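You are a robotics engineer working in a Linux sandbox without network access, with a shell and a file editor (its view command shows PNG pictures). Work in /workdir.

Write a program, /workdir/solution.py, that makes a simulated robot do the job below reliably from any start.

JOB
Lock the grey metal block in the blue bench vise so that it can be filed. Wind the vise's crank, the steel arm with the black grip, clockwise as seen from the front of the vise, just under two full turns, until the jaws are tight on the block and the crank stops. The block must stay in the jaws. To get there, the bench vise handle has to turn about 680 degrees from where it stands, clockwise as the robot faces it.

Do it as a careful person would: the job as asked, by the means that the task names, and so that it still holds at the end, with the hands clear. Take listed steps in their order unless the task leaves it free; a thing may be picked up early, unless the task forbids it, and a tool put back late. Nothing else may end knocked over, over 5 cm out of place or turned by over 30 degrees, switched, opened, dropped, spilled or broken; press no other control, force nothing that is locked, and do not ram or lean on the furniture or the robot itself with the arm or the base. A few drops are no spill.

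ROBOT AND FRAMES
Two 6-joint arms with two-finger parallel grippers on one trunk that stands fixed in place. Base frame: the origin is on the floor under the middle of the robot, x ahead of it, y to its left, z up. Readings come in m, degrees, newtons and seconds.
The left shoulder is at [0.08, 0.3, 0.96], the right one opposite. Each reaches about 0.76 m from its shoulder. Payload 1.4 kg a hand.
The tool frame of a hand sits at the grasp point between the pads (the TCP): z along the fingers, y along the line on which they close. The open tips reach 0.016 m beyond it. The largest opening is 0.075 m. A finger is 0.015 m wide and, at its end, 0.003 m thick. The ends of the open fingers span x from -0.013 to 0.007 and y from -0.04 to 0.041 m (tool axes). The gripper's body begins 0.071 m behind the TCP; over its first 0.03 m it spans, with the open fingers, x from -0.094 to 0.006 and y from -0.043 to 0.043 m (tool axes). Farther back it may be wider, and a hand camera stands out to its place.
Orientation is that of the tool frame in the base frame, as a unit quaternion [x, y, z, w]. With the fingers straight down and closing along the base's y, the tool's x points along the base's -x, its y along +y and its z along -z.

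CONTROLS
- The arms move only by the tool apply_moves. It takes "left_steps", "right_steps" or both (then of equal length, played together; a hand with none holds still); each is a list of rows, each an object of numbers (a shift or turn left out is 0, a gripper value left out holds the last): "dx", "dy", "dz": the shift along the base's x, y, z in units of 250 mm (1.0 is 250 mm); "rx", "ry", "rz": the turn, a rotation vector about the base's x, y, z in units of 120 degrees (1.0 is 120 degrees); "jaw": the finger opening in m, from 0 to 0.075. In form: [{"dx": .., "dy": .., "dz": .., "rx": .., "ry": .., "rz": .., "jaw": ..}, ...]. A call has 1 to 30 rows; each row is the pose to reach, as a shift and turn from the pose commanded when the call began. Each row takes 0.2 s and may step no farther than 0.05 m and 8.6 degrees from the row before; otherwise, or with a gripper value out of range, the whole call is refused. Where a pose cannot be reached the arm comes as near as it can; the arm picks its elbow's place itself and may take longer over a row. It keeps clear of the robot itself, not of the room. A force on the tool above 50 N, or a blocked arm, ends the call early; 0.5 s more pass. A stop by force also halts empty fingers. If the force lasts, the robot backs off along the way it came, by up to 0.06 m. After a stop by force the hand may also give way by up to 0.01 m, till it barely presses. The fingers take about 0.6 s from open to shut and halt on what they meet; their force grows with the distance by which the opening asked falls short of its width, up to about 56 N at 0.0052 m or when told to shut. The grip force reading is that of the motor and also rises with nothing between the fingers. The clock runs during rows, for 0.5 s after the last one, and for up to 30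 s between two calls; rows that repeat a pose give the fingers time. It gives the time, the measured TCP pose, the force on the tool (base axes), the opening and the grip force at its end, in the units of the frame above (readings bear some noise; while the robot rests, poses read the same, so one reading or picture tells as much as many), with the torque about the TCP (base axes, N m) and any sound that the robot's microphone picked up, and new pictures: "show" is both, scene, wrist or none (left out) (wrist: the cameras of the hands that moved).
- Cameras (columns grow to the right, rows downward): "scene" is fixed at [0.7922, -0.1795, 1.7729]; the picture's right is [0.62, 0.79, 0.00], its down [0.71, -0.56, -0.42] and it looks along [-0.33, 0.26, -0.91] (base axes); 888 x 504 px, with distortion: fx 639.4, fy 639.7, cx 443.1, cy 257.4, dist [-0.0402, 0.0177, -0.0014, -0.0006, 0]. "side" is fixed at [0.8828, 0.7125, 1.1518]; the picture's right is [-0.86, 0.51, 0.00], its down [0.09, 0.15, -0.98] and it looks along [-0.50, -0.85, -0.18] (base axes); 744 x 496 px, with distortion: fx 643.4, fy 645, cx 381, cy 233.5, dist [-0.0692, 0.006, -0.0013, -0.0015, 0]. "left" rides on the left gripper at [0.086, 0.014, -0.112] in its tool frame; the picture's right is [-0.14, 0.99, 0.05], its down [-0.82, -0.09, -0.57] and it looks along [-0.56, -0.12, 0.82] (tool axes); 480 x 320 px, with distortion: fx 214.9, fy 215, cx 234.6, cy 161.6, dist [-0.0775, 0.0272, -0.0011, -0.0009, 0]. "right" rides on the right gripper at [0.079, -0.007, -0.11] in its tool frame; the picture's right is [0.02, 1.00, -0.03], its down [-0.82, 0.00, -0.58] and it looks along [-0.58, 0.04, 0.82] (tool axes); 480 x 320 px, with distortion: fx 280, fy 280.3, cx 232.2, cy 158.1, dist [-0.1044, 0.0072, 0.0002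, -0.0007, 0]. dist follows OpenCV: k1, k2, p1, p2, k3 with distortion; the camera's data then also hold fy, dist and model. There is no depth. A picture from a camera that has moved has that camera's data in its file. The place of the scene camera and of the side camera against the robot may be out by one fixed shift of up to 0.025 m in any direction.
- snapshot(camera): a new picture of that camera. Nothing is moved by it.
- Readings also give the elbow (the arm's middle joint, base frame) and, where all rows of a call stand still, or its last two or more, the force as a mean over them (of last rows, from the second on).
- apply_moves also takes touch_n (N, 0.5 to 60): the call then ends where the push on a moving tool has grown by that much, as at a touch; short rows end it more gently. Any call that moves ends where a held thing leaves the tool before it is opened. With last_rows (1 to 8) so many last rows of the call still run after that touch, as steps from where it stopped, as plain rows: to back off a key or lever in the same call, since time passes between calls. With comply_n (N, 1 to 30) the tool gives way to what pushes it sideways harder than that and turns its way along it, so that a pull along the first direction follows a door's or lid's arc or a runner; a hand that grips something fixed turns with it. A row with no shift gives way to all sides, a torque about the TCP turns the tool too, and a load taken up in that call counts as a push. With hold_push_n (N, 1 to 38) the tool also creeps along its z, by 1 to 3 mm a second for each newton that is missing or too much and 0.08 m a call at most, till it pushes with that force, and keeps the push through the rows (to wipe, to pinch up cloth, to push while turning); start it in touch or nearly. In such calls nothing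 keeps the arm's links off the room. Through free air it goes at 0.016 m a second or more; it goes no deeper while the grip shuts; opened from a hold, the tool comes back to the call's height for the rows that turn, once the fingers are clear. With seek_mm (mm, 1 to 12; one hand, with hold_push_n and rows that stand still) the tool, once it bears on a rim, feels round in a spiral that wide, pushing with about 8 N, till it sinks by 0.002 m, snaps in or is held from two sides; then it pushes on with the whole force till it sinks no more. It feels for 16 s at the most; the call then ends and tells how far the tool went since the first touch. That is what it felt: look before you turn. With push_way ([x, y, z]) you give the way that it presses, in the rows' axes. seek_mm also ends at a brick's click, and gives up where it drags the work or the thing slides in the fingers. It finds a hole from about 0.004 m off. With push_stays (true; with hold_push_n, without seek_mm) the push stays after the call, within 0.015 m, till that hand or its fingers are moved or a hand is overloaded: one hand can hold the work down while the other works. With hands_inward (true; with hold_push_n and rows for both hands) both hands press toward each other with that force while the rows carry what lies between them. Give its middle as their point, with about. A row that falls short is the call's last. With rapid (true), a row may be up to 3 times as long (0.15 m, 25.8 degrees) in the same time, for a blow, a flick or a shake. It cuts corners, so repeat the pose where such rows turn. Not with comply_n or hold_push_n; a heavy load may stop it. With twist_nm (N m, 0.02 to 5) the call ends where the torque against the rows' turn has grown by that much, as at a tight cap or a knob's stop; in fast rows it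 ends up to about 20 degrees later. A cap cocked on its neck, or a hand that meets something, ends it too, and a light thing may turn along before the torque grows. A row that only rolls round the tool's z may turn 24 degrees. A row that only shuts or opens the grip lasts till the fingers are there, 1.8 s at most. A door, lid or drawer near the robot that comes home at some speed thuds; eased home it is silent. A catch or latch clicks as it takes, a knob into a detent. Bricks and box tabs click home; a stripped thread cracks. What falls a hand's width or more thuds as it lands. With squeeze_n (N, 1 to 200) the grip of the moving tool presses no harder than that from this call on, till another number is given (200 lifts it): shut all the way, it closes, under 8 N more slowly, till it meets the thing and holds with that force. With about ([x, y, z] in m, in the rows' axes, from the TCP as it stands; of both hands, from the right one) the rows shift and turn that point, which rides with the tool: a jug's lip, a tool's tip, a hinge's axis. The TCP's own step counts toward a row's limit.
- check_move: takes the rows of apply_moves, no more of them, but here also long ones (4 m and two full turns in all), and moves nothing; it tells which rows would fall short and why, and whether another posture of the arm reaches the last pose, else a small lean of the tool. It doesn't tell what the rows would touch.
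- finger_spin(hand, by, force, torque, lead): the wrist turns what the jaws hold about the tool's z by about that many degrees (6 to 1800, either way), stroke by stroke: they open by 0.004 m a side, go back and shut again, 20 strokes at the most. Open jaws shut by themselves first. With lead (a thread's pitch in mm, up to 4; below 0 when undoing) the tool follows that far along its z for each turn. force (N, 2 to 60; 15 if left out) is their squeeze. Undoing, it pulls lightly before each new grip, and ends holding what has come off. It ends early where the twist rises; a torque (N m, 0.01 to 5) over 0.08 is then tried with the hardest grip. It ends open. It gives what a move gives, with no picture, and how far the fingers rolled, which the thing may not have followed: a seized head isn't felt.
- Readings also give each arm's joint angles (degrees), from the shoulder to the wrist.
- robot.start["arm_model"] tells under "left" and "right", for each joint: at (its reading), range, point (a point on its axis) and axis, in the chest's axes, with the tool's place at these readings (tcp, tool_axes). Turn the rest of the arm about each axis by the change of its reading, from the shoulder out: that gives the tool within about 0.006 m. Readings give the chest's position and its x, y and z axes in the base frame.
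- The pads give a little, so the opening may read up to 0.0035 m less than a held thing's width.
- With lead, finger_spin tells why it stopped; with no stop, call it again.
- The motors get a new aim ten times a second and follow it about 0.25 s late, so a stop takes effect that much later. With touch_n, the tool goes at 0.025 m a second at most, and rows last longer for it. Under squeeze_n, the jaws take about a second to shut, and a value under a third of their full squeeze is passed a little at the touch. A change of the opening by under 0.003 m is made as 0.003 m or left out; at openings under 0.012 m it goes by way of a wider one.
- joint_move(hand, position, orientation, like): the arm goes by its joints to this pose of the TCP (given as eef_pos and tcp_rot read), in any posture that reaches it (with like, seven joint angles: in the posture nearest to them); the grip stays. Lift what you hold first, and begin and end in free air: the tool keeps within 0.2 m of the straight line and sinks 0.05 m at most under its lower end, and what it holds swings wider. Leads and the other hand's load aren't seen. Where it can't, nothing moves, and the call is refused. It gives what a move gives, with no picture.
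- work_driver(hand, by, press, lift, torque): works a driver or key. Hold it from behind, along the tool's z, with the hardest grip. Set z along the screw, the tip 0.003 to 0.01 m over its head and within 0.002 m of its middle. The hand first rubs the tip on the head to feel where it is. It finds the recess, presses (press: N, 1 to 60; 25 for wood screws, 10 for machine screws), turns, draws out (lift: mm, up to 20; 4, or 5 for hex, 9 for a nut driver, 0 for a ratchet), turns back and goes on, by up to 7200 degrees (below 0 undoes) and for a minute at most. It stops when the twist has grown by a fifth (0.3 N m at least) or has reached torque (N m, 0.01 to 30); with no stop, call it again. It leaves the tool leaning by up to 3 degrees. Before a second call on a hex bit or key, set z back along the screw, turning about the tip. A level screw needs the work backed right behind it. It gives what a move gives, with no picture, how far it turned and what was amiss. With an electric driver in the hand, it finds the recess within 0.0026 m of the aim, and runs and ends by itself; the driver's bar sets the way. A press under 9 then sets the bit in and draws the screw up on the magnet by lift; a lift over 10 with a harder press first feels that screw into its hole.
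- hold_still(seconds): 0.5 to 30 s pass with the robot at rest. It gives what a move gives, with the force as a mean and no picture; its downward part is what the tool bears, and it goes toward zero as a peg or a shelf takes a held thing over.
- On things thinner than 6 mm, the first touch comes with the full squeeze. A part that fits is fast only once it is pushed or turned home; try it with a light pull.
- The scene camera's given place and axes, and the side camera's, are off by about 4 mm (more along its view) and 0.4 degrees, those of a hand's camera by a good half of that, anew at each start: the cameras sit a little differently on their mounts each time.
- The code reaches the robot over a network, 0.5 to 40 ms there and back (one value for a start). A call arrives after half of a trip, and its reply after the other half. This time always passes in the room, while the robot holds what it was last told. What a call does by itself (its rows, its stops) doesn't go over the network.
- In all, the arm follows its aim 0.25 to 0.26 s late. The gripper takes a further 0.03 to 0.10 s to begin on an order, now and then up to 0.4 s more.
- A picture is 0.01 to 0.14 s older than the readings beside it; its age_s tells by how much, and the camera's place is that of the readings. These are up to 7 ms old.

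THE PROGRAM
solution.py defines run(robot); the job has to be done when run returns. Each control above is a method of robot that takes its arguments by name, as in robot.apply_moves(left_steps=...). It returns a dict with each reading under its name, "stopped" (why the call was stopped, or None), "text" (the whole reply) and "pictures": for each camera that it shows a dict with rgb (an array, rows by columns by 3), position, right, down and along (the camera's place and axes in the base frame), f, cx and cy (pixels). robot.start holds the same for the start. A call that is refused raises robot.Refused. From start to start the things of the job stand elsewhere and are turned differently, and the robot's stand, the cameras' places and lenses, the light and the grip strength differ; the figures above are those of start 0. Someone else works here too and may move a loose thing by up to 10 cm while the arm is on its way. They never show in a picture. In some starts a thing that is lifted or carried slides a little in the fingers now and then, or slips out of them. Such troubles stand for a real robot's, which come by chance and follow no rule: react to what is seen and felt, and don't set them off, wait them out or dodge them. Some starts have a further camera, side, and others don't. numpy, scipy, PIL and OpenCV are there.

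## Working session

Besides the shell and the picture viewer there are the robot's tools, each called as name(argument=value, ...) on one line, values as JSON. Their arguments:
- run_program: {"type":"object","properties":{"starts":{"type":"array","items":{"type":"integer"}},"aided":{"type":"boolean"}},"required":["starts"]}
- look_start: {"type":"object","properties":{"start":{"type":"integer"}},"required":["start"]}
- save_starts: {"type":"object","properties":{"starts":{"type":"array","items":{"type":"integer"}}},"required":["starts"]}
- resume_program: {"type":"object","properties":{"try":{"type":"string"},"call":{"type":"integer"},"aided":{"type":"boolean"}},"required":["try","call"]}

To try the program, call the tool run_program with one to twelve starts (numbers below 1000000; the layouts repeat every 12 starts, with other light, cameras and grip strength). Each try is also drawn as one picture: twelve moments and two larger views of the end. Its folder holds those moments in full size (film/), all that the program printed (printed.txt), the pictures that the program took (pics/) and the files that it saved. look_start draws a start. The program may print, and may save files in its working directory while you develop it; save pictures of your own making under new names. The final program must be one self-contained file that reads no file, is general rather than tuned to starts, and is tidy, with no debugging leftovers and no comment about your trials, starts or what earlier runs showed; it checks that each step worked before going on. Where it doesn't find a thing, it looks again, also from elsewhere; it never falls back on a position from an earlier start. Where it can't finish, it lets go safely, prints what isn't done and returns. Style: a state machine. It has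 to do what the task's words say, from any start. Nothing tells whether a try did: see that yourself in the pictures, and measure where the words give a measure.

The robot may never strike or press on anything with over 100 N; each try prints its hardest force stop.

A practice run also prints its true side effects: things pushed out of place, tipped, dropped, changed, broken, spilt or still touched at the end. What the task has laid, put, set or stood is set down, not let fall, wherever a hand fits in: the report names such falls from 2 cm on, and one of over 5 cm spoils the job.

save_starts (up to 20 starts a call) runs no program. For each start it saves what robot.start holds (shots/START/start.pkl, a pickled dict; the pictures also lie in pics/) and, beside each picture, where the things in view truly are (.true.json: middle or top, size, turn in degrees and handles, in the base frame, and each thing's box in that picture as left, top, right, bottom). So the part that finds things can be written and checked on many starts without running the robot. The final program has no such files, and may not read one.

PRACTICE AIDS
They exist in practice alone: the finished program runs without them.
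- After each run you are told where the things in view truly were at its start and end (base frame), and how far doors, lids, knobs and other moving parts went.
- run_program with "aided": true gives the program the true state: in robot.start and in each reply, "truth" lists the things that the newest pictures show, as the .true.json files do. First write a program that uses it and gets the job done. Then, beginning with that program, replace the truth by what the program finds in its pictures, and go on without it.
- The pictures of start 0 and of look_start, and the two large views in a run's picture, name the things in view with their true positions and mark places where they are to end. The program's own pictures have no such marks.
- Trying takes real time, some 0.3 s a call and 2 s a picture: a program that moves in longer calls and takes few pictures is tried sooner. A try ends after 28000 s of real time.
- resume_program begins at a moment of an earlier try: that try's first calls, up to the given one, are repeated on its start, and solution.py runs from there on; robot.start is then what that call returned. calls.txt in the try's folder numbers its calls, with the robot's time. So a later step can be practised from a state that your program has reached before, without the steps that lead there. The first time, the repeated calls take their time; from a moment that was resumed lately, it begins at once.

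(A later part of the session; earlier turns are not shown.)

View /workdir/m.png

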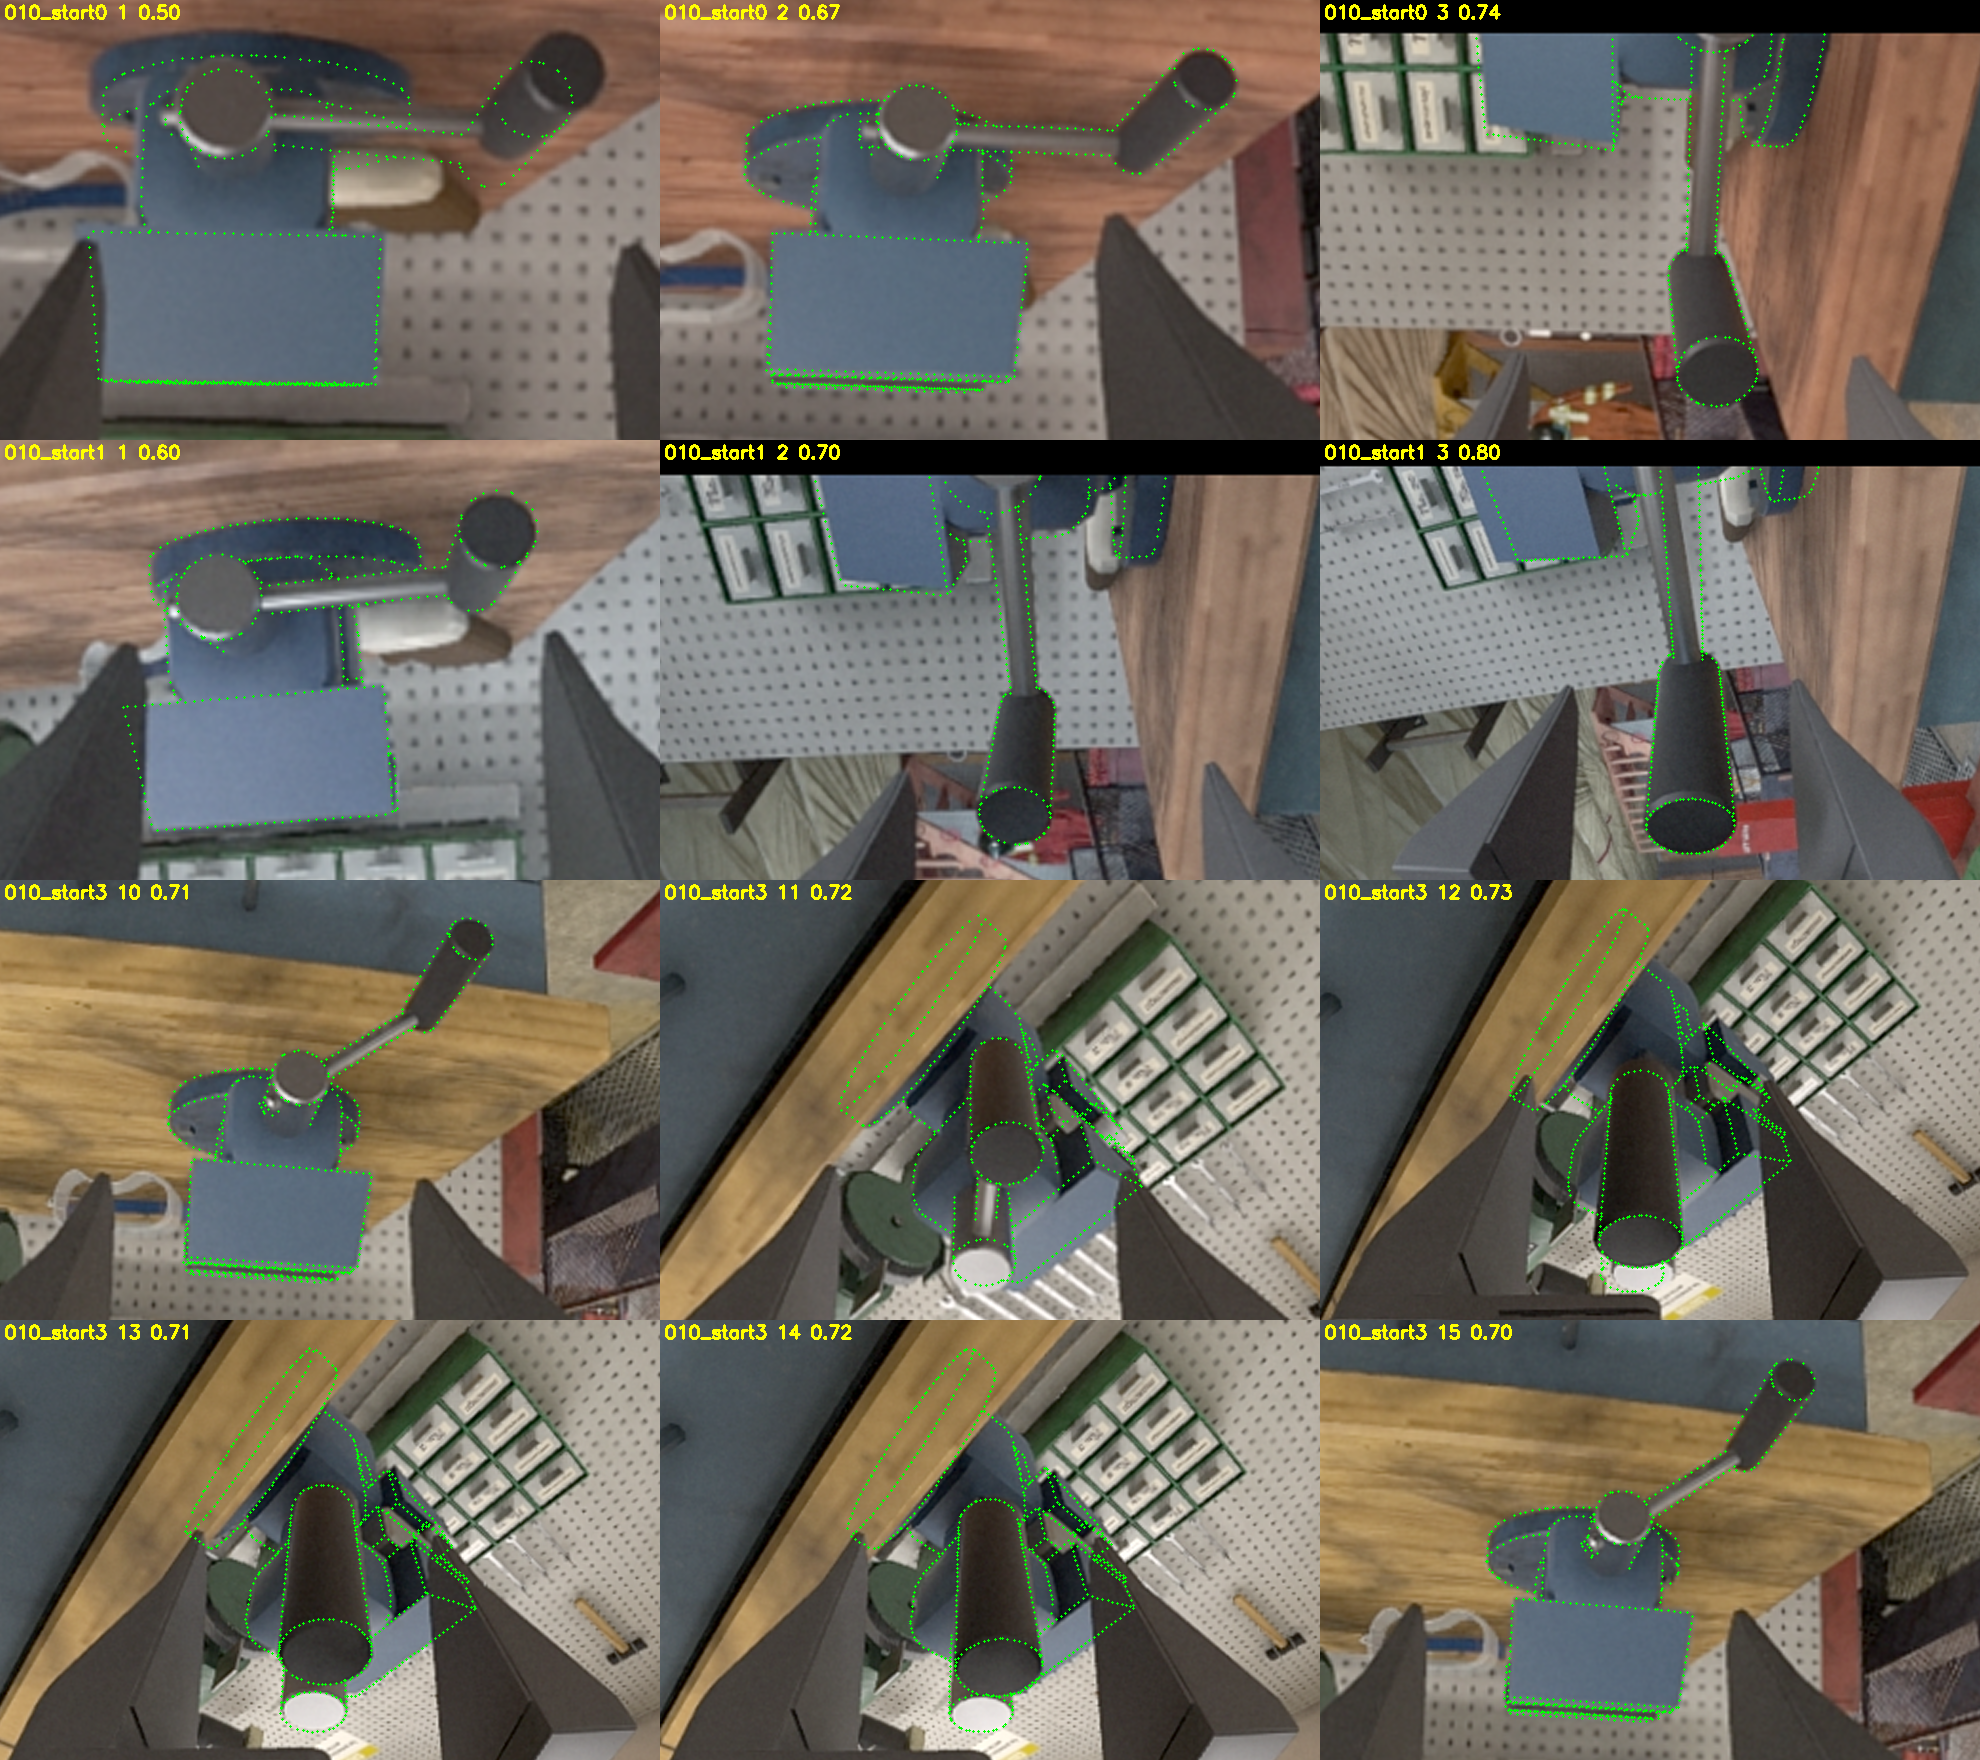

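```bash
cd /workdir; ls; ls dev runs; cat dev/vision.py
```

```text
dev
info.py
info.txt
m.png
m_scene.png
m_side.png
pics
runs
shots
solution.py
start0
dev:
a1.py
a2.py
debug.py
exp_full.py
geo.py
geo2.py
kin.py
motion.py
p.pkl
poses.pkl
show.py
t1.py
t_scene.txt
t_side.txt
vision.py

runs:
002_start2
003_start2
004_start2
005_start2
010_start0
010_start1
010_start3
"""Lock the block in the bench vise by winding the crank clockwise until it stops.

The vise is found by matching a solid model of it to the edges in the pictures: roughly with a
fixed camera, then closely with the camera of the working hand. The crank's grip does not spin on
its arm, so the hand holds it end-on and rolls with it, half a turn at a time, and takes it anew
between these strokes. Lengths are in metres, angles in degrees unless a name says otherwise.
"""
import itertools
from enum import Enum, auto
from functools import lru_cache
from typing import NamedTuple

import cv2
import numpy as np
from scipy.spatial import ConvexHull
from scipy.spatial.transform import Rotation

X, Y, Z = np.eye(3)

# The vise's own frame sits where the screw leaves the front jaw: x along the screw, z up.
CRANK_RADIUS = 0.090
GRIP_MIDDLE = -0.066
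SCREW_PITCH = 0.006
GRIP = ("grip",)
CRANK = GRIP + ("bar",)
FRONT_JAW = ("hub", "front jaw", "front plate", "slide")
REAR_JAW = ("rear jaw", "rear plate", "body", "anvil", "foot")
BLOCK = ("block",)
CASTING = FRONT_JAW + REAR_JAW + BLOCK
WORKSPACE = np.array([[0.42, -0.45, 0.80], [0.90, 0.45, 1.12]])


# ------------------------------------------------------------------------------------- geometry

def turn(vector):
    """Rotation matrix of a rotation vector in degrees."""
    return Rotation.from_rotvec(vector, degrees=True).as_matrix()


def turn_between(start, end):
    """Rotation vector in degrees, in base axes, that takes one orientation to another."""
    return Rotation.from_matrix(end @ start.T).as_rotvec(degrees=True)


def unit(vectors):
    return vectors / (np.linalg.norm(vectors, axis=-1, keepdims=True) + 1e-12)


def nearest_angle(angle, reference):
    """The angle, give or take whole turns, that lies nearest to the reference."""
    return reference + (angle - reference + 180.0) % 360.0 - 180.0


def span(reach, step):
    """Evenly spaced values from -reach to reach."""
    return np.linspace(-reach, reach, 2 * int(np.ceil(reach / step)) + 1)


def grid(*values):
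    return np.stack(np.meshgrid(*values), axis=-1).reshape(-1, len(values))


# --------------------------------------------------------------------------- model of the vise

class Solid:
    """A convex solid, given by its corners."""

    def __init__(self, corners):
        hull = ConvexHull(corners)
        face, corner = np.nonzero(hull.neighbors > np.arange(hull.nsimplex)[:, None])
        self.normals, self.offsets = hull.equations[:, :3], hull.equations[:, 3]
        self.sides = face, hull.neighbors[face, corner]
        self.starts = corners[hull.simplices[face, (corner + 1) % 3]]
        self.ends = corners[hull.simplices[face, (corner + 2) % 3]]
        self.sharp = (self.normals[self.sides[0]] * self.normals[self.sides[1]]).sum(1) < 0.6

    def edges(self, eye, spacing_rad):
        """Points and directions along the outline and the creases, evenly spaced as seen."""
        facing = self.normals @ eye + self.offsets > 0
        one, other = facing[self.sides[0]], facing[self.sides[1]]
        shown = (one != other) | (one & other & self.sharp)
        starts, ends = self.starts[shown], self.ends[shown]
        lengths = np.linalg.norm(unit(ends - eye) - unit(starts - eye), axis=1)
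        totals = np.cumsum(lengths)
        marks = np.arange(spacing_rad / 2, lengths.sum(), spacing_rad)
        edge = np.searchsorted(totals, marks)
        along = (ends - starts)[edge]
        share = (totals[edge] - marks) / lengths[edge]
        return starts[edge] + along * share[:, None], unit(along)

    def hides(self, eye, points):
        """Which of the points lie in or behind this solid."""
        near = points @ self.normals.T + self.offsets + 4e-4
        far = self.normals @ eye + self.offsets + 4e-4
        crossing = near / (near - far + 1e-15)
        enters = np.where(near > far, crossing, 0).max(axis=1, initial=0)
        leaves = np.where(near < far, crossing, 1).min(axis=1, initial=1)
        return enters < leaves


def prism(profile, half_width):
    """A profile in x and z, drawn out along y."""
    return Solid(np.array([(x, y, z) for x, z in profile for y in (-half_width, half_width)]))


def box(xs, half_width, zs, rounding=0.0):
    corners = grid(xs, (-half_width, half_width), zs)
    if not rounding:
        return Solid(corners)
    octant = unit(np.array([d for d in itertools.product(range(4), repeat=3) if sum(d) == 3]))
    outward = np.sign(corners - corners.mean(axis=0))[:, None]
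    return Solid((corners[:, None] + outward * (octant - 1) * rounding).reshape(-1, 3))


def rod(start, end, radius):
    one, other = np.linalg.svd([end - start])[2][1:]
    around = np.linspace(0, 2 * np.pi, 28, endpoint=False)
    ring = radius * (np.outer(np.cos(around), one) + np.outer(np.sin(around), other))
    return Solid(np.vstack([start + ring, end + ring]))


@lru_cache(maxsize=256)
def crank_parts(angle):
    out = turn(X * angle) @ Y
    end = out * CRANK_RADIUS + X * GRIP_MIDDLE
    return {"grip": rod(end - X * 0.0345, end + X * 0.0345, 0.011),
            "bar": rod(out * -0.021 - X * 0.036, out * CRANK_RADIUS - X * 0.036, 0.005)}


@lru_cache(maxsize=64)
def casting_parts(travel):
    """All but the crank, after the front jaw has closed by `travel` and pushed the block along."""
    rear = 0.118 - travel
    block = max(0.075 - travel, 0.067)
    return {
        "hub": rod(X * -0.0505, X * 0.006, 0.015),
        "front jaw": prism([(0.0075, 0.0305), (0.062, 0.0305), (0.062, 0.0858), (0.0365, 0.0858)],
                           0.0553),
        "front plate": box((0.062, 0.0665), 0.058, (0.058, 0.086)),
        "slide": box((0.004, 0.066), 0.0375, (-0.029, 0.034), rounding=0.015),
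        "block": box((block, block + 0.040), 0.045, (0.020, 0.080)),
        "rear plate": box((rear, rear + 0.0045), 0.058, (0.058, 0.086)),
        "rear jaw": prism([(rear + 0.0045, 0.0305), (rear + 0.065, 0.0305),
                           (rear + 0.0305, 0.0858), (rear + 0.0045, 0.0858)], 0.0553),
        "body": box((rear, rear + 0.168), 0.041, (-0.055, 0.031), rounding=0.025),
        "anvil": box((rear + 0.087, rear + 0.155), 0.030, (0.030, 0.0425)),
        "foot": rod(X * (rear + 0.0655) - Z * 0.070, X * (rear + 0.0655) - Z * 0.0495, 0.085),
    }


class Vise(NamedTuple):
    """Where the vise stands and how far it is wound.

    The crank's angle is 0 when it points to the left of someone facing the vise and grows
    clockwise. `match` tells how well a picture bore this place out, from 0 to 1.
    """
    origin: np.ndarray
    axes: np.ndarray
    angle: float = 0.0
    travel: float = 0.0
    match: float = 0.0

    @property
    def crank_axes(self):
        """Columns: along the screw, out along the crank's arm, and the way that the grip goes."""
        return self.axes @ turn(X * self.angle)

    @property
    def grip(self):
        return self.origin + self.crank_axes @ (GRIP_MIDDLE, CRANK_RADIUS, 0.0)

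    def wound_to(self, angle):
        advance = (angle - self.angle) / 360.0 * SCREW_PITCH
        return self._replace(origin=self.origin + self.axes[:, 0] * advance, angle=angle,
                             travel=self.travel + advance)

    def angle_of(self, point):
        """The angle, nearest to the present one, at which the crank points at a point."""
        _, left, up = self.axes.T @ (point - self.origin)
        return nearest_angle(np.degrees(np.arctan2(up, left)), self.angle)


# --------------------------------------------------------------------------------------- vision

def look_up(image, pixels):
    """Image values at arrays of pixel positions; zero outside the picture."""
    rows = pixels.reshape(-1, pixels.shape[-2], 2).astype(np.float32)
    values = [cv2.remap(image, rows[i:i + 30000], None, cv2.INTER_LINEAR)
              for i in range(0, len(rows), 30000)]
    return np.concatenate(values).reshape(pixels.shape[:-1] + image.shape[2:])


def best_apart(candidates, distance, count):
    """The best matching candidates, no two of them nearer to each other than `distance`."""
    kept = []
    for vise in sorted(candidates, key=lambda each: -each.match):
        if all(np.linalg.norm(vise.origin - other.origin) > distance for other in kept):
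            kept.append(vise)
        if len(kept) == count:
            break
    return kept


def best_of(candidates):
    return max(candidates, key=lambda each: each.match, default=None)


class View:
    """One picture, and the matching of the vise's model to its edges."""

    def __init__(self, picture):
        self.picture = picture
        self.eye = np.array(picture["position"], float)
        self.axes = np.column_stack([picture["right"], picture["down"], picture["along"]])
        self.focal = float(picture["f"])
        self.tones = np.sqrt(np.asarray(picture["rgb"], np.float32) + 4)
        self.size = np.array(self.tones.shape[1::-1])
        self.fine, self.coarse = self._gradients(0.9), self._gradients(1.8)

    def _gradients(self, blur):
        smooth = cv2.GaussianBlur(self.tones, (0, 0), blur)
        dx = cv2.Sobel(smooth, cv2.CV_32F, 1, 0, scale=blur / 8)
        dy = cv2.Sobel(smooth, cv2.CV_32F, 0, 1, scale=blur / 8)
        return np.dstack([(dx * dx).sum(axis=2), (dx * dy).sum(axis=2), (dy * dy).sum(axis=2)])

    def project(self, points):
        local = (points - self.eye) @ self.axes
        depth = np.maximum(local[..., 2], 1e-3)
        x, y = local[..., 0] / depth, local[..., 1] / depth
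        k1, k2, p1, p2, k3 = self.picture.get("dist", np.zeros(5))
        r2 = np.minimum(x * x + y * y, 2.5)
        gain = 1 + r2 * (k1 + r2 * (k2 + r2 * k3)) + 2 * (p1 * y + p2 * x)
        column = self.focal * (x * gain + p2 * r2) + self.picture["cx"]
        row = self.picture.get("fy", self.focal) * (y * gain + p1 * r2) + self.picture["cy"]
        return np.stack([column, row], axis=-1)

    def outline(self, vise, names, spacing=2.0):
        """Unhidden edge points of the named parts, their normals in the picture, and which of
        them belong to the crank."""
        eye = vise.axes.T @ (self.eye - vise.origin)
        parts = dict(casting_parts(vise.travel))
        if "grip" in names:
            parts.update(crank_parts(vise.angle))
        edges = [parts[name].edges(eye, spacing / self.focal) for name in names]
        points, directions = (np.vstack(column) for column in zip(*edges))
        on_crank = np.repeat([name in CRANK for name in names], [len(each) for each, _ in edges])
        shown = ~np.any([solid.hides(eye, points) for solid in parts.values()], axis=0)
        points = points[shown] @ vise.axes.T + vise.origin
        ahead = points + 1e-4 * directions[shown] @ vise.axes.T
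        normals = unit(self.project(ahead) - self.project(points))[:, ::-1] * (1, -1)
        return points, normals, on_crank[shown]

    @staticmethod
    def _energy(gradients, pixels, normals):
        """Squared change of colour across and along the edges at these pixels."""
        xx, xy, yy = np.moveaxis(look_up(gradients, pixels), -1, 0)
        nx, ny = normals[..., 0], normals[..., 1]
        across = xx * nx * nx + 2 * xy * nx * ny + yy * ny * ny
        return across, xx + yy - across

    def _agreement(self, gradients, pixels, normals):
        across, along = self._energy(gradients, pixels, normals)
        return (across - along) / (across + along + 0.06)

    def rated(self, vise, names):
        """The vise with its match: how well the named parts' edges show in the picture."""
        points, normals, _ = self.outline(vise, names)
        if len(points) < 8:
            return vise._replace(match=0.0)
        pixels = self.project(points)
        inside = np.all((pixels > 0) & (pixels < self.size - 1), axis=1).sum()
        total = self._agreement(self.fine, pixels, normals).sum()
        return vise._replace(match=float(total / max(inside, 0.75 * len(points))))

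    def scan(self, vise, names, origins, keep=30):
        """The best of many places for the vise, with its orientation kept."""
        points, normals, _ = self.outline(vise, names, spacing=5.0)
        if len(points) < 8:
            return []
        scores = np.concatenate([
            self._agreement(self.coarse, self.project(points + shifts[:, None]), normals).mean(1)
            for shifts in np.array_split(origins - vise.origin, len(origins) // 500 + 1)])
        return [vise._replace(origin=origins[i], match=scores[i])
                for i in np.argsort(-scores)[:keep]]

    def scan_around(self, vise, names, centre, reach):
        """Scan the places within `reach`, finely across the line of sight to `centre`."""
        distance = np.linalg.norm(centre - self.eye)
        across = span(reach, 2.5 * distance / self.focal)
        shifts = grid(span(reach, 0.045 * distance), across, across)
        return self.scan(vise, names, vise.origin + shifts @ np.linalg.svd([centre - self.eye])[2])

    def _nearest_edges(self, pixels, normals, reach):
        """How far along each normal the nearest clear edge lies, and how much to trust it."""
        steps = span(reach, 0.25)
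        probes = pixels[:, None] + normals[:, None] * steps[:, None]
        across, along = self._energy(self.fine, probes, normals[:, None])
        edge = np.sqrt(np.maximum(across - 2 * along, 0))
        peaks = np.zeros_like(edge)
        peaks[:, 1:-1] = (edge[:, 1:-1] >= edge[:, :-2]) & (edge[:, 1:-1] > edge[:, 2:])
        peaks *= np.minimum(edge, 0.8) * np.exp(-(steps / reach) ** 2)
        mass = (np.abs(steps - steps[peaks.argmax(axis=1), None]) <= 1) * edge ** 4
        offsets = mass @ steps / (mass.sum(axis=1) + 1e-12)
        height = peaks.max(axis=1) ** 2
        return offsets, height / (height + 0.04) / (1 + (2.5 * offsets / reach) ** 2)

    def refine(self, guess, names, slack):
        """Pull the model onto the picture's edges.

        `slack` tells by about how many degrees the guess may be turned about x, y and z.
        """
        stiffness = 3 / np.r_[0.02, 0.02, 0.02, np.radians(slack), 0.1] ** 2
        vise = guess
        for reach in (6, 5, 4, 4, 3, 3, 2, 2):
            points, normals, on_crank = self.outline(vise, names)
            if len(points) < 8:
                break
            pixels = self.project(points)
            offsets, weights = self._nearest_edges(pixels, normals, reach)
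            shift = np.column_stack([((self.project(points + 1e-5 * axis) - pixels) * normals).sum(1)
                                     for axis in (X, Y, Z)]) / 1e-5
            spin = np.cross(points - vise.origin, shift)
            wind = spin @ vise.axes[:, 0] * on_crank * (not on_crank.all())
            slopes = np.column_stack([shift, spin, wind])
            strayed = np.r_[vise.origin - guess.origin,
                            np.radians([*turn_between(guess.axes, vise.axes),
                                        vise.angle - guess.angle])]
            step = np.linalg.solve(slopes.T * weights @ slopes + np.diag(stiffness),
                                   slopes.T * weights @ offsets - stiffness * strayed)
            vise = vise._replace(origin=vise.origin + step[:3],
                                 axes=turn(np.degrees(step[3:6])) @ vise.axes,
                                 angle=vise.angle + np.degrees(step[6]))
        return self.rated(vise, names)

    def _blue_places(self):
        """Points of the workspace that are seen as blue, and the picture's blueness."""
        red, _, blue = np.moveaxis(cv2.GaussianBlur(self.tones, (0, 0), 1.5), -1, 0)
        blueness = np.clip(np.log(blue / red) / 0.15, -1, 1)
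        pixels = np.argwhere(blueness[::4, ::4] > 0.35)[:, ::-1] * 4.0
        if not len(pixels):
            return np.empty((0, 3)), blueness
        rays = np.c_[(pixels - (self.picture["cx"], self.picture["cy"])) / self.focal,
                     np.ones(len(pixels))] @ self.axes.T
        places = (self.eye + rays[:, None] * np.geomspace(0.2, 2.0, 48)[:, None]).reshape(-1, 3)
        low, high = WORKSPACE + (0.05, 0.0, 0.086)
        return places[np.all((places > low) & (places < high), axis=1)], blueness

    def find_vise(self):
        """Search the whole workspace: two blue jaws with a gap between, then their edges."""
        places, blueness = self._blue_places()
        if not len(places):
            return None
        blue = np.vstack([grid((0.05, 0.135), (-0.042, 0.0, 0.042), (0.084,)),
                          grid((0.02,), (-0.042, 0.042), (0.048,))])
        other = np.vstack([grid((0.05,), (-0.07, 0.07), (0.095,)), [(-0.03, 0.0, 0.0)],
                           grid((0.095,), (-0.03, 0.0, 0.03), (0.08,))])
        candidates = []
        for yaw in span(30.0, 5.0):
            axes = turn(Z * yaw)
            origins = places - axes @ (0.05, 0.0, 0.086)
            on, off = (look_up(blueness, self.project(origins[:, None] + spots @ axes.T)).mean(1)
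                       for spots in (blue, other))
            origins = origins[np.argsort(off - 2 * on)[:800]]
            for _ in range(8):
                near = np.linalg.norm(origins - origins[0], axis=1) < 0.12
                candidates += self.scan(Vise(origins[0], axes), CASTING, origins[near], keep=5)
                origins = origins[~near]
                if not len(origins):
                    break
        return best_of(self.refine(vise, CASTING, (0.5, 0.5, 6.0))
                       for vise in best_apart(candidates, 0.02, 5))

    def find_vise_near(self, guess, reach):
        """Match the vise and then its crank, where the camera's own place is a little unsure."""
        sight = unit(guess.origin - self.eye)
        candidates = []
        for roll in (-5.0, 0.0, 5.0):
            rolled = guess._replace(axes=turn(sight * roll) @ guess.axes)
            candidates += best_apart(self.scan_around(rolled, CASTING, guess.origin, reach), 0.01, 2)
        vise = best_of(self.refine(each, CASTING, (5.0,) * 3) for each in candidates)
        if vise is None:
            return None
        cranks = sorted((self.rated(vise._replace(angle=angle), CRANK)
                         for angle in np.arange(-180.0, 180.0, 2.0)), key=lambda each: -each.match)
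        return best_of(self.refine(each, CASTING + CRANK, (5.0,) * 3) for each in cranks[:6])

    def find_grip(self, guess, reach):
        """Match the crank's grip alone, from close by."""
        candidates = self.scan_around(guess, GRIP, guess.grip, reach)
        return best_of(self.refine(each, GRIP, (2.0,) * 3)
                       for each in best_apart(candidates, 0.004, 5))
```

```bash
cd /workdir; cat dev/motion.py; cat dev/debug.py
```

```text
# ----------------------------------------------------------------------------------------- arms

OPEN, SHUT = 0.075, 0.0
END_ON = np.column_stack([-Z, Y, X])  # tool axes in the vise's frame, wrist not rolled


class Pose(NamedTuple):
    position: np.ndarray
    axes: np.ndarray

    def shifted(self, shift):
        return Pose(self.position + shift, self.axes)


def line(start, end, step=0.02):
    """Poses on the straight way from one pose to another, one for each row of a move."""
    shift, rotation = end.position - start.position, turn_between(start.axes, end.axes)
    count = int(max(np.linalg.norm(shift) / step, np.linalg.norm(rotation) / 7.0)) + 1
    return [Pose(start.position + shift * share, turn(rotation * share) @ start.axes)
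            for share in np.arange(1, count + 1) / count]


def holding_pose(vise, roll, back=0.0):
    """The hand end-on around the grip, with the grip on the middle of the pads' width."""
    axes = vise.axes @ turn(X * roll) @ END_ON
    return Pose(vise.grip + axes @ (0.004, 0.0, -0.002 - back), axes)


class Arm:
    """One arm: its latest readings, and the pose last commanded, from which rows are counted."""

    def __init__(self, robot, hand):
        self.robot, self.hand = robot, hand
        self.outward = Y if hand == "left" else -Y
        self.readings = robot.start
        self.aim = self.home = self.pose

    def _reading(self, name):
        return np.array(self.readings[f"{self.hand}_{name}"], float)

    @property
    def pose(self):
        return Pose(self._reading("eef_pos"),
                    Rotation.from_quat(self._reading("tcp_rot")).as_matrix())

    @property
    def force(self):
        return self._reading("contact_force")

    @property
    def opening(self):
        return float(self._reading("opening"))

    def follow(self, poses, jaw):
        """Move through the poses; False if the robot stopped the move."""
        for first in range(0, len(poses), 30):
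            batch = poses[first:first + 30]
            rows = [dict(zip(("dx", "dy", "dz", "rx", "ry", "rz", "jaw"), map(float, (
                *(pose.position - self.aim.position) / 0.25,
                *turn_between(self.aim.axes, pose.axes) / 120.0, jaw)))) for pose in batch]
            self.readings = self.robot.apply_moves(**{f"{self.hand}_steps": rows})
            if self.readings["stopped"]:
                print(f"The {self.hand} arm was stopped: {self.readings['stopped']}")
                self.aim = self.pose
                return False
            self.aim = batch[-1]
        return True

    def glide(self, pose, jaw=OPEN, step=0.02):
        return self.follow(line(self.aim, pose, step), jaw)

    def set_jaw(self, jaw):
        return self.follow([self.aim] * 3, jaw)

    def anchor(self):
        """Command the present aim outright, so that no error adds up in it. In free air only."""
        self.readings = self.robot.joint_move(
            hand=self.hand, position=self.aim.position.tolist(),
            orientation=Rotation.from_matrix(self.aim.axes).as_quat().tolist(),
            like=self._reading("joint angles").tolist())
        if self.readings["stopped"]:
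            self.aim = self.pose

    def settle(self, pose):
        """Go to a pose with open fingers, aiming past it by what the soft joints fall short."""
        aim = pose
        for _ in range(4):
            if not self.glide(aim, step=0.01):
                return False
            miss = pose.position - self.pose.position
            if np.linalg.norm(miss) < 0.003 or np.linalg.norm(miss) > 0.03:
                break
            aim = pose.shifted(np.clip(aim.position + miss - pose.position, -0.012, 0.012))
        return np.linalg.norm(miss) < 0.015

    def joint_margin(self, poses):
        """The least distance in degrees of any joint from its limits, over these poses."""
        model = self.robot.start["arm_model"][self.hand]
        chest = np.array(self.robot.start["chest axes"])
        real = np.any(model["axis"], axis=1)
        rest, limits, points, axes = (np.array(model[key])[real]
                                      for key in ("at", "range", "point", "axis"))
        joints, margin = rest, np.inf
        for pose in poses:
            target = chest @ (pose.position - self.robot.start["chest position"])
            for _ in range(25):
                rotation, shift, pivots, hinges = np.eye(3), np.zeros(3), [], []
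                for point, axis, change in zip(points, axes, joints - rest):
                    pivots.append(rotation @ point + shift)
                    hinges.append(rotation @ axis)
                    rotation = rotation @ turn(axis * change)
                    shift = pivots[-1] - rotation @ point
                tcp = rotation @ model["tcp"] + shift
                tilt = turn_between(rotation @ np.transpose(model["tool_axes"]), chest @ pose.axes)
                error = np.r_[target - tcp, np.radians(tilt)]
                if np.abs(error).max() < 1e-3:
                    break
                slopes = np.hstack([np.cross(hinges, tcp - np.array(pivots)), hinges])
                step = np.degrees(np.linalg.solve(slopes @ slopes.T + 1e-4 * np.eye(len(slopes)),
                                                  slopes @ error))
                joints = joints + step * min(1.0, 20.0 / np.abs(step).max())
            else:
                return -np.inf
            margin = min(margin, *(joints - limits[:, 0]), *(limits[:, 1] - joints))
        return margin


# -------------------------------------------------------------------------------- state machine

EXPECTED_TURN = 680.0
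TURN_TOLERANCE = 60.0
HALF_TURN = 180.0
LONG_STRIDE, SHORT_STRIDE = 30.0, 15.0  # how far one move aims ahead of the crank
TIGHT_FORCE = 20.0                      # newtons on the grip, along its way
PUSH_STEP, LONGEST_PUSH = 0.012, 0.12   # the soft arm presses by aiming past the grip
STAND_OFF = 0.065
GRIP_WIDTHS = (0.016, 0.036)
GOOD_MATCH = 0.45
MOST_SETBACKS = 6

# Place in the vise's frame and downward pitch of the hand, for its camera to see the whole vise.
VIEWPOINTS = (((-0.20, 0.03, 0.07), 38.0), ((-0.21, -0.03, 0.11), 48.0),
              ((-0.22, 0.05, 0.04), 36.0))
# The same in the base frame, y counted outward, for when the fixed cameras do not show the vise.
LOOKOUTS = (((0.38, 0.12, 1.14), 68.0), ((0.36, 0.0, 1.08), 58.0))


class State(Enum):
    SURVEY = auto()     # find the vise with the fixed cameras
    SEARCH = auto()     # failing that, look for it with the hands' cameras
    PREPARE = auto()    # choose the hand, take the other one out of the way
    INSPECT = auto()    # measure vise and crank with the hand's camera
    APPROACH = auto()   # bring the open hand in front of the grip
    GRASP = auto()      # line the fingers up with the grip and shut them
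    WIND = auto()       # turn the crank by one stride
    REGRIP = auto()     # open, and roll the wrist back for the next stroke
    TIGHTEN = auto()    # press on a crank that has stopped
    LET_GO = auto()     # ease off, open and draw back
    VERIFY = auto()     # see that the crank has stayed at its stop
    RECOVER = auto()    # after a setback: let go, and look anew
    GIVE_UP = auto()
    FINISH = auto()     # clear the hands, look at the block, report
    DONE = auto()


class Job:
    def __init__(self, robot):
        self.robot = robot
        self.arms = [Arm(robot, "right"), Arm(robot, "left")]
        self.overview = None      # the fixed camera that found the vise, and what it saw
        self.vise = None          # the vise, level, at its place by the working arm's readings
        self.lean = np.eye(3)     # takes the hand's true orientation to the one that is read
        self.first_angle = None
        self.aimed_angle = 0.0
        self.roll_offset = 0.0    # the crank's angle at which the wrist is not rolled
        self.push = 0.0
        self.at_crank = False
        self.tight = False
        self.setbacks = 0
        self.trouble = None

    def run(self):
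        state = State.SURVEY
        while state is not State.DONE:
            try:
                state = getattr(self, state.name.lower())()
            except self.robot.Refused as refusal:
                if state in (State.GIVE_UP, State.FINISH):
                    print(f"Not done: the hand could not be taken clear ({refusal}).")
                    return
                state = self.setback(f"a move was refused ({refusal})")

    # -- helpers

    @property
    def turned(self):
        return 0.0 if self.first_angle is None else self.vise.angle - self.first_angle

    def setback(self, trouble):
        self.trouble = trouble
        self.setbacks += 1
        print(f"Setback: {trouble}.")
        return State.RECOVER if self.setbacks < MOST_SETBACKS else State.GIVE_UP

    def view(self, camera):
        return View(self.robot.snapshot(camera=camera)["pictures"][camera])

    def hand_pose(self, angle, roll=None, back=0.0, push=0.0):
        """The pose to command for the crank at this angle, `push` ahead along the grip's way."""
        vise = self.vise.wound_to(angle)
        pose = holding_pose(vise, angle - self.roll_offset if roll is None else roll, back)
        return Pose(pose.position + push * vise.crank_axes[:, 2], self.lean @ pose.axes)

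    def viewpoint(self, number=0):
        place, pitch = VIEWPOINTS[number % len(VIEWPOINTS)]
        return Pose(self.vise.origin + self.vise.axes @ place,
                    self.vise.axes @ turn(Y * pitch) @ END_ON)

    def as_seen(self):
        """The vise where the hand's camera should show it."""
        tcp = self.arm.pose.position
        return self.vise._replace(origin=tcp + self.lean @ (self.vise.origin - tcp),
                                  axes=self.lean @ self.vise.axes)

    def as_read(self, point):
        """A point seen by the hand's camera, rid of the error in the hand's orientation."""
        tcp = self.arm.pose.position
        return tcp + self.lean.T @ (point - tcp)

    def adopt(self, seen):
        """Take a first sighting of the vise, if it is a good one."""
        if seen is None or seen.match < GOOD_MATCH:
            return False
        self.vise = Vise(seen.origin, turn(Z * turn_between(np.eye(3), seen.axes)))
        return True

    def measure_vise(self):
        """Look at vise and crank from one viewpoint after another until both are seen."""
        for number in range(self.setbacks, self.setbacks + len(VIEWPOINTS)):
            if not self.arm.glide(self.viewpoint(number)):
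                return False
            self.arm.anchor()
            view = self.view(self.arm.hand)
            seen = view.find_vise_near(self.as_seen(), reach=0.06)
            if seen and min(seen.match, view.rated(seen, CRANK).match) >= GOOD_MATCH:
                self.lean = seen.axes @ self.vise.axes.T
                self.vise = self.vise.wound_to(nearest_angle(seen.angle, self.vise.angle))
                self.vise = self.vise._replace(origin=self.as_read(seen.origin))
                return True
        return False

    def measure_grip(self):
        """Correct the crank's place by a look at its grip between the open fingers."""
        seen = self.view(self.arm.hand).find_grip(self.as_seen(), reach=0.02)
        if seen is None or seen.match < GOOD_MATCH:
            return False
        grip = self.as_read(seen.grip)
        vise = self.vise.wound_to(self.vise.angle_of(grip))
        self.vise = vise._replace(origin=vise.origin + grip - vise.grip)
        return True

    def feel_crank(self):
        """Take the crank's angle from the hand that holds it; False if it does not hold it."""
        tcp = self.arm.pose.position
        vise = self.vise.wound_to(self.vise.angle_of(tcp))
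        held = (GRIP_WIDTHS[0] < self.arm.opening < GRIP_WIDTHS[1]
                and np.linalg.norm(tcp - vise.grip) < 0.035)
        if held:
            self.vise = vise
        return held

    def wrist_roll(self):
        return turn_between(END_ON, (self.lean @ self.vise.axes).T @ self.arm.pose.axes)[0]

    def plan_stroke(self):
        """Strokes run from one level position of the crank to the next, a pad pushing the grip."""
        self.roll_offset = HALF_TURN * (np.floor((self.vise.angle + 20.0) / HALF_TURN) + 0.5)

    def open_hand(self):
        """Open while leaning a little in the way of winding, so that the crank never goes back."""
        if self.arm.opening < GRIP_WIDTHS[1] and self.feel_crank():
            eased = self.hand_pose(self.vise.angle, self.wrist_roll() + 3.0, push=0.008)
            self.arm.glide(eased, SHUT, step=0.01)
        self.arm.set_jaw(OPEN)
        return self.arm.opening > OPEN - 0.01

    def draw_back(self):
        """Let go of the crank and back the hand off along the screw."""
        if self.at_crank and self.open_hand():
            away = self.arm.aim.shifted(-STAND_OFF * self.vise.axes[:, 0])
            self.at_crank = not self.arm.glide(away, step=0.012)
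        return not self.at_crank

    # -- states

    def survey(self):
        for camera in ("scene", "side"):
            if camera in self.robot.start["pictures"]:
                seen = View(self.robot.start["pictures"][camera]).find_vise()
                if self.adopt(seen):
                    self.overview = camera, seen
                    return State.PREPARE
        return State.SEARCH

    def search(self):
        for arm in self.arms:
            for (x, out, z), pitch in LOOKOUTS:
                arm.glide(Pose(X * x + arm.outward * out + Z * z, turn(Y * pitch) @ END_ON))
                if self.adopt(self.view(arm.hand).find_vise()):
                    break
            arm.glide(arm.home)
            if self.vise is not None:
                return State.PREPARE
        self.trouble = "no camera shows the vise"
        return State.GIVE_UP

    def prepare(self):
        poses = [holding_pose(self.vise._replace(angle=middle + roll), roll)
                 for middle in (90.0, 270.0) for roll in span(90.0, 22.5)]
        idle, self.arm = sorted(self.arms, key=lambda arm: arm.joint_margin(poses))
        if self.arm.joint_margin(poses) < -10.0:
            self.trouble = "the crank is out of reach"
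            return State.GIVE_UP
        idle.glide(idle.home.shifted(0.10 * idle.outward - 0.05 * X + 0.03 * Z))
        return State.INSPECT

    def inspect(self):
        if not self.measure_vise():
            return self.setback("the hand's camera does not show the vise with its crank")
        if self.first_angle is None:
            self.first_angle = self.vise.angle
            self.vise = self.vise._replace(travel=0.0)
        return State.APPROACH

    def approach(self):
        self.plan_stroke()
        if not self.arm.glide(self.hand_pose(self.vise.angle, back=STAND_OFF)):
            return self.setback("the hand was stopped on its way to the crank")
        if not self.measure_grip():
            return self.setback("the grip is not seen in front of the hand")
        return State.GRASP

    def grasp(self):
        self.at_crank = True
        for _ in range(3):
            if not (self.arm.settle(self.hand_pose(self.vise.angle)) and self.measure_grip()):
                return self.setback("the fingers did not get around the grip")
            miss = self.hand_pose(self.vise.angle).position - self.arm.pose.position
            if np.all(np.abs(miss @ self.arm.pose.axes) < (0.004, 0.008, 0.006)):
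                break
        else:
            return self.setback("the pads did not line up with the grip")
        if not (self.arm.set_jaw(SHUT) and self.feel_crank()):
            return self.setback("the fingers did not shut on the grip")
        self.aimed_angle = self.vise.angle
        return State.WIND

    def wind(self):
        before, stroke_end = self.vise.angle, self.roll_offset + HALF_TURN / 2 + 3.0
        near_stop = self.turned > EXPECTED_TURN - 1.5 * LONG_STRIDE
        goal = min(before + (SHORT_STRIDE if near_stop else LONG_STRIDE), stroke_end)
        angles = np.linspace(self.aimed_angle, goal, int(abs(goal - self.aimed_angle) / 6.0) + 2)
        arc = [self.hand_pose(angle, push=self.push) for angle in angles[1:]]
        if not self.arm.follow(line(self.arm.aim, arc[0], step=0.012) + arc[1:], SHUT):
            return self.setback("the arm was stopped while winding")
        if not self.feel_crank():
            return self.setback("the grip has left the fingers")
        self.aimed_angle = goal
        if self.turned > EXPECTED_TURN + HALF_TURN:
            self.trouble = "the crank does not come to a stop"
            return State.GIVE_UP
        if self.vise.angle > stroke_end - 10.0:
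            return State.REGRIP
        return State.WIND if self.vise.angle > before + 3.0 else State.TIGHTEN

    def regrip(self):
        if not self.open_hand():
            return self.setback("the fingers did not open")
        rolled = self.wrist_roll()
        self.plan_stroke()
        rolls = np.linspace(rolled, self.vise.angle - self.roll_offset, 26)
        backs = 0.012 * np.sin(np.linspace(0.0, np.pi, len(rolls)))  # a finger passes the bar
        way = [self.hand_pose(self.vise.angle, roll, back) for roll, back in zip(rolls, backs)]
        if not self.arm.follow(line(self.arm.aim, way[0]) + way[1:], OPEN):
            return self.setback("the wrist was stopped while rolling back")
        return State.GRASP

    def tighten(self):
        stopped_at = self.vise.angle
        first = self.push + CRANK_RADIUS * np.radians(self.aimed_angle - stopped_at) + PUSH_STEP
        for push in np.arange(min(first, LONGEST_PUSH), LONGEST_PUSH + 1e-6, PUSH_STEP):
            pressing = self.hand_pose(self.vise.angle, self.wrist_roll() + 5.0, push=push)
            if not (self.arm.glide(pressing, SHUT, step=0.005) and self.feel_crank()):
                return self.setback("the hand lost its hold while tightening")
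            if self.vise.angle > stopped_at + 12.0:
                self.aimed_angle, self.push = self.vise.angle, push - PUSH_STEP
                return State.WIND
            if -self.arm.force @ self.vise.crank_axes[:, 2] > TIGHT_FORCE:
                break
        if self.turned < EXPECTED_TURN - TURN_TOLERANCE:
            return self.setback("the crank stops too early")
        return State.LET_GO

    def let_go(self):
        return State.VERIFY if self.draw_back() else self.setback("the hand did not come free")

    def verify(self):
        stop = self.vise.angle
        if not self.measure_vise():
            return self.setback("the crank could not be seen after tightening")
        if self.vise.angle < stop - 12.0:
            return self.setback("the crank has gone back from its stop")
        self.tight = True
        return State.FINISH

    def recover(self):
        self.push = 0.0
        return State.INSPECT if self.draw_back() else self.setback("the hand did not come free")

    def give_up(self):
        self.draw_back()
        return State.FINISH

    def finish(self):
        if not self.at_crank:
            if self.first_angle is not None:
                self.arm.glide(self.viewpoint())
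            self.arm.glide(self.arm.home)
        if not self.tight:
            print(f"Not done: the vise is not known to be tight, as {self.trouble}. "
                  f"The crank has been turned by {self.turned:.0f} degrees.")
        else:
            self.view("scene")
            print(f"Done: the crank stopped after {self.turned:.0f} degrees.")
        return State.DONE


def run(robot):
    Job(robot).run()


import pickle as _pk
np.set_printoptions(suppress=True,precision=1,linewidth=220)
_LOG=[]
def _wrapview(name):
    f=getattr(View,name)
    def g(self,*a,**k):
        r=f(self,*a,**k)
        _LOG.append(dict(kind=name,pic=self.picture,guess=tuple(a[0]) if a and isinstance(a[0],Vise) else None,res=r and tuple(r),tcp=tuple(_J.arm.pose),truth=_R.truth,hand=_J.arm.hand))
        if r is None: print('   ',name,None)
        elif a and isinstance(a[0],Vise):
            p=_J.arm.pose
            print('   ',name,'match %.2f crank %.2f'%(r.match,self.rated(r,CRANK).match),'dgrip',(r.grip-a[0].grip)*1000,'drot',turn_between(a[0].axes,r.axes),'ang %.1f'%r.angle,'in tool',(r.grip-p.position)@p.axes*1000)
        else: print('   ',name,r.origin*1000,'%.2f'%r.match)
        return r
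    setattr(View,name,g)
for _n in('find_vise','find_vise_near','find_grip'):_wrapview(_n)
class _Spy:
    def __init__(s,r): s.r=r;s.start=r.start;s.Refused=r.Refused;s.truth=r.start.get('truth');s.t=0
    def __getattr__(s,n):
        def f(**k):
            r=getattr(s.r,n)(**k);s.truth=r.get('truth',s.truth);s.t=r.get('t',s.t)
            x=[x for x in r['text'].split('\n') if not x.startswith(('left_','right_','left joints','right joints','chest','t:','taken','stops so'))]
            if x:print('    !!',n,x)
            return r
        return f
def _wrapstate(name):
    f=getattr(Job,name)
    def g(self):
        n=f(self)
        now=[round(t['now']+180,1) for t in (_R.truth or []) if t['name']=='bench vise handle']
        if self.vise is not None:
            B=self.vise.crank_axes;a=self.arm
            print('%5.1f %-9s %s ang %.1f'%(_R.t,name,a.hand[0],self.vise.angle),now,'err',(a.pose.position-a.aim.position)@B*1000,'rot',turn_between(a.aim.axes,a.pose.axes)@B,'F',a.force@B,'op %.1f push %.0f'%(a.opening*1000,self.push*1000),'O',self.vise.origin*1000 if name not in('wind','feel_crank') else a._reading('joint angles')[3:])
        return n
    setattr(Job,name,g)
for _s in State:
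    if _s.name not in('DONE','WIND'):_wrapstate(_s.name.lower())
_wrapstate('feel_crank')
def run(robot):
    global _J,_R
    _R=_Spy(robot);_J=Job(_R)
    try:_J.run()
    finally:_pk.dump(_LOG,open('log.pkl','wb'))
```

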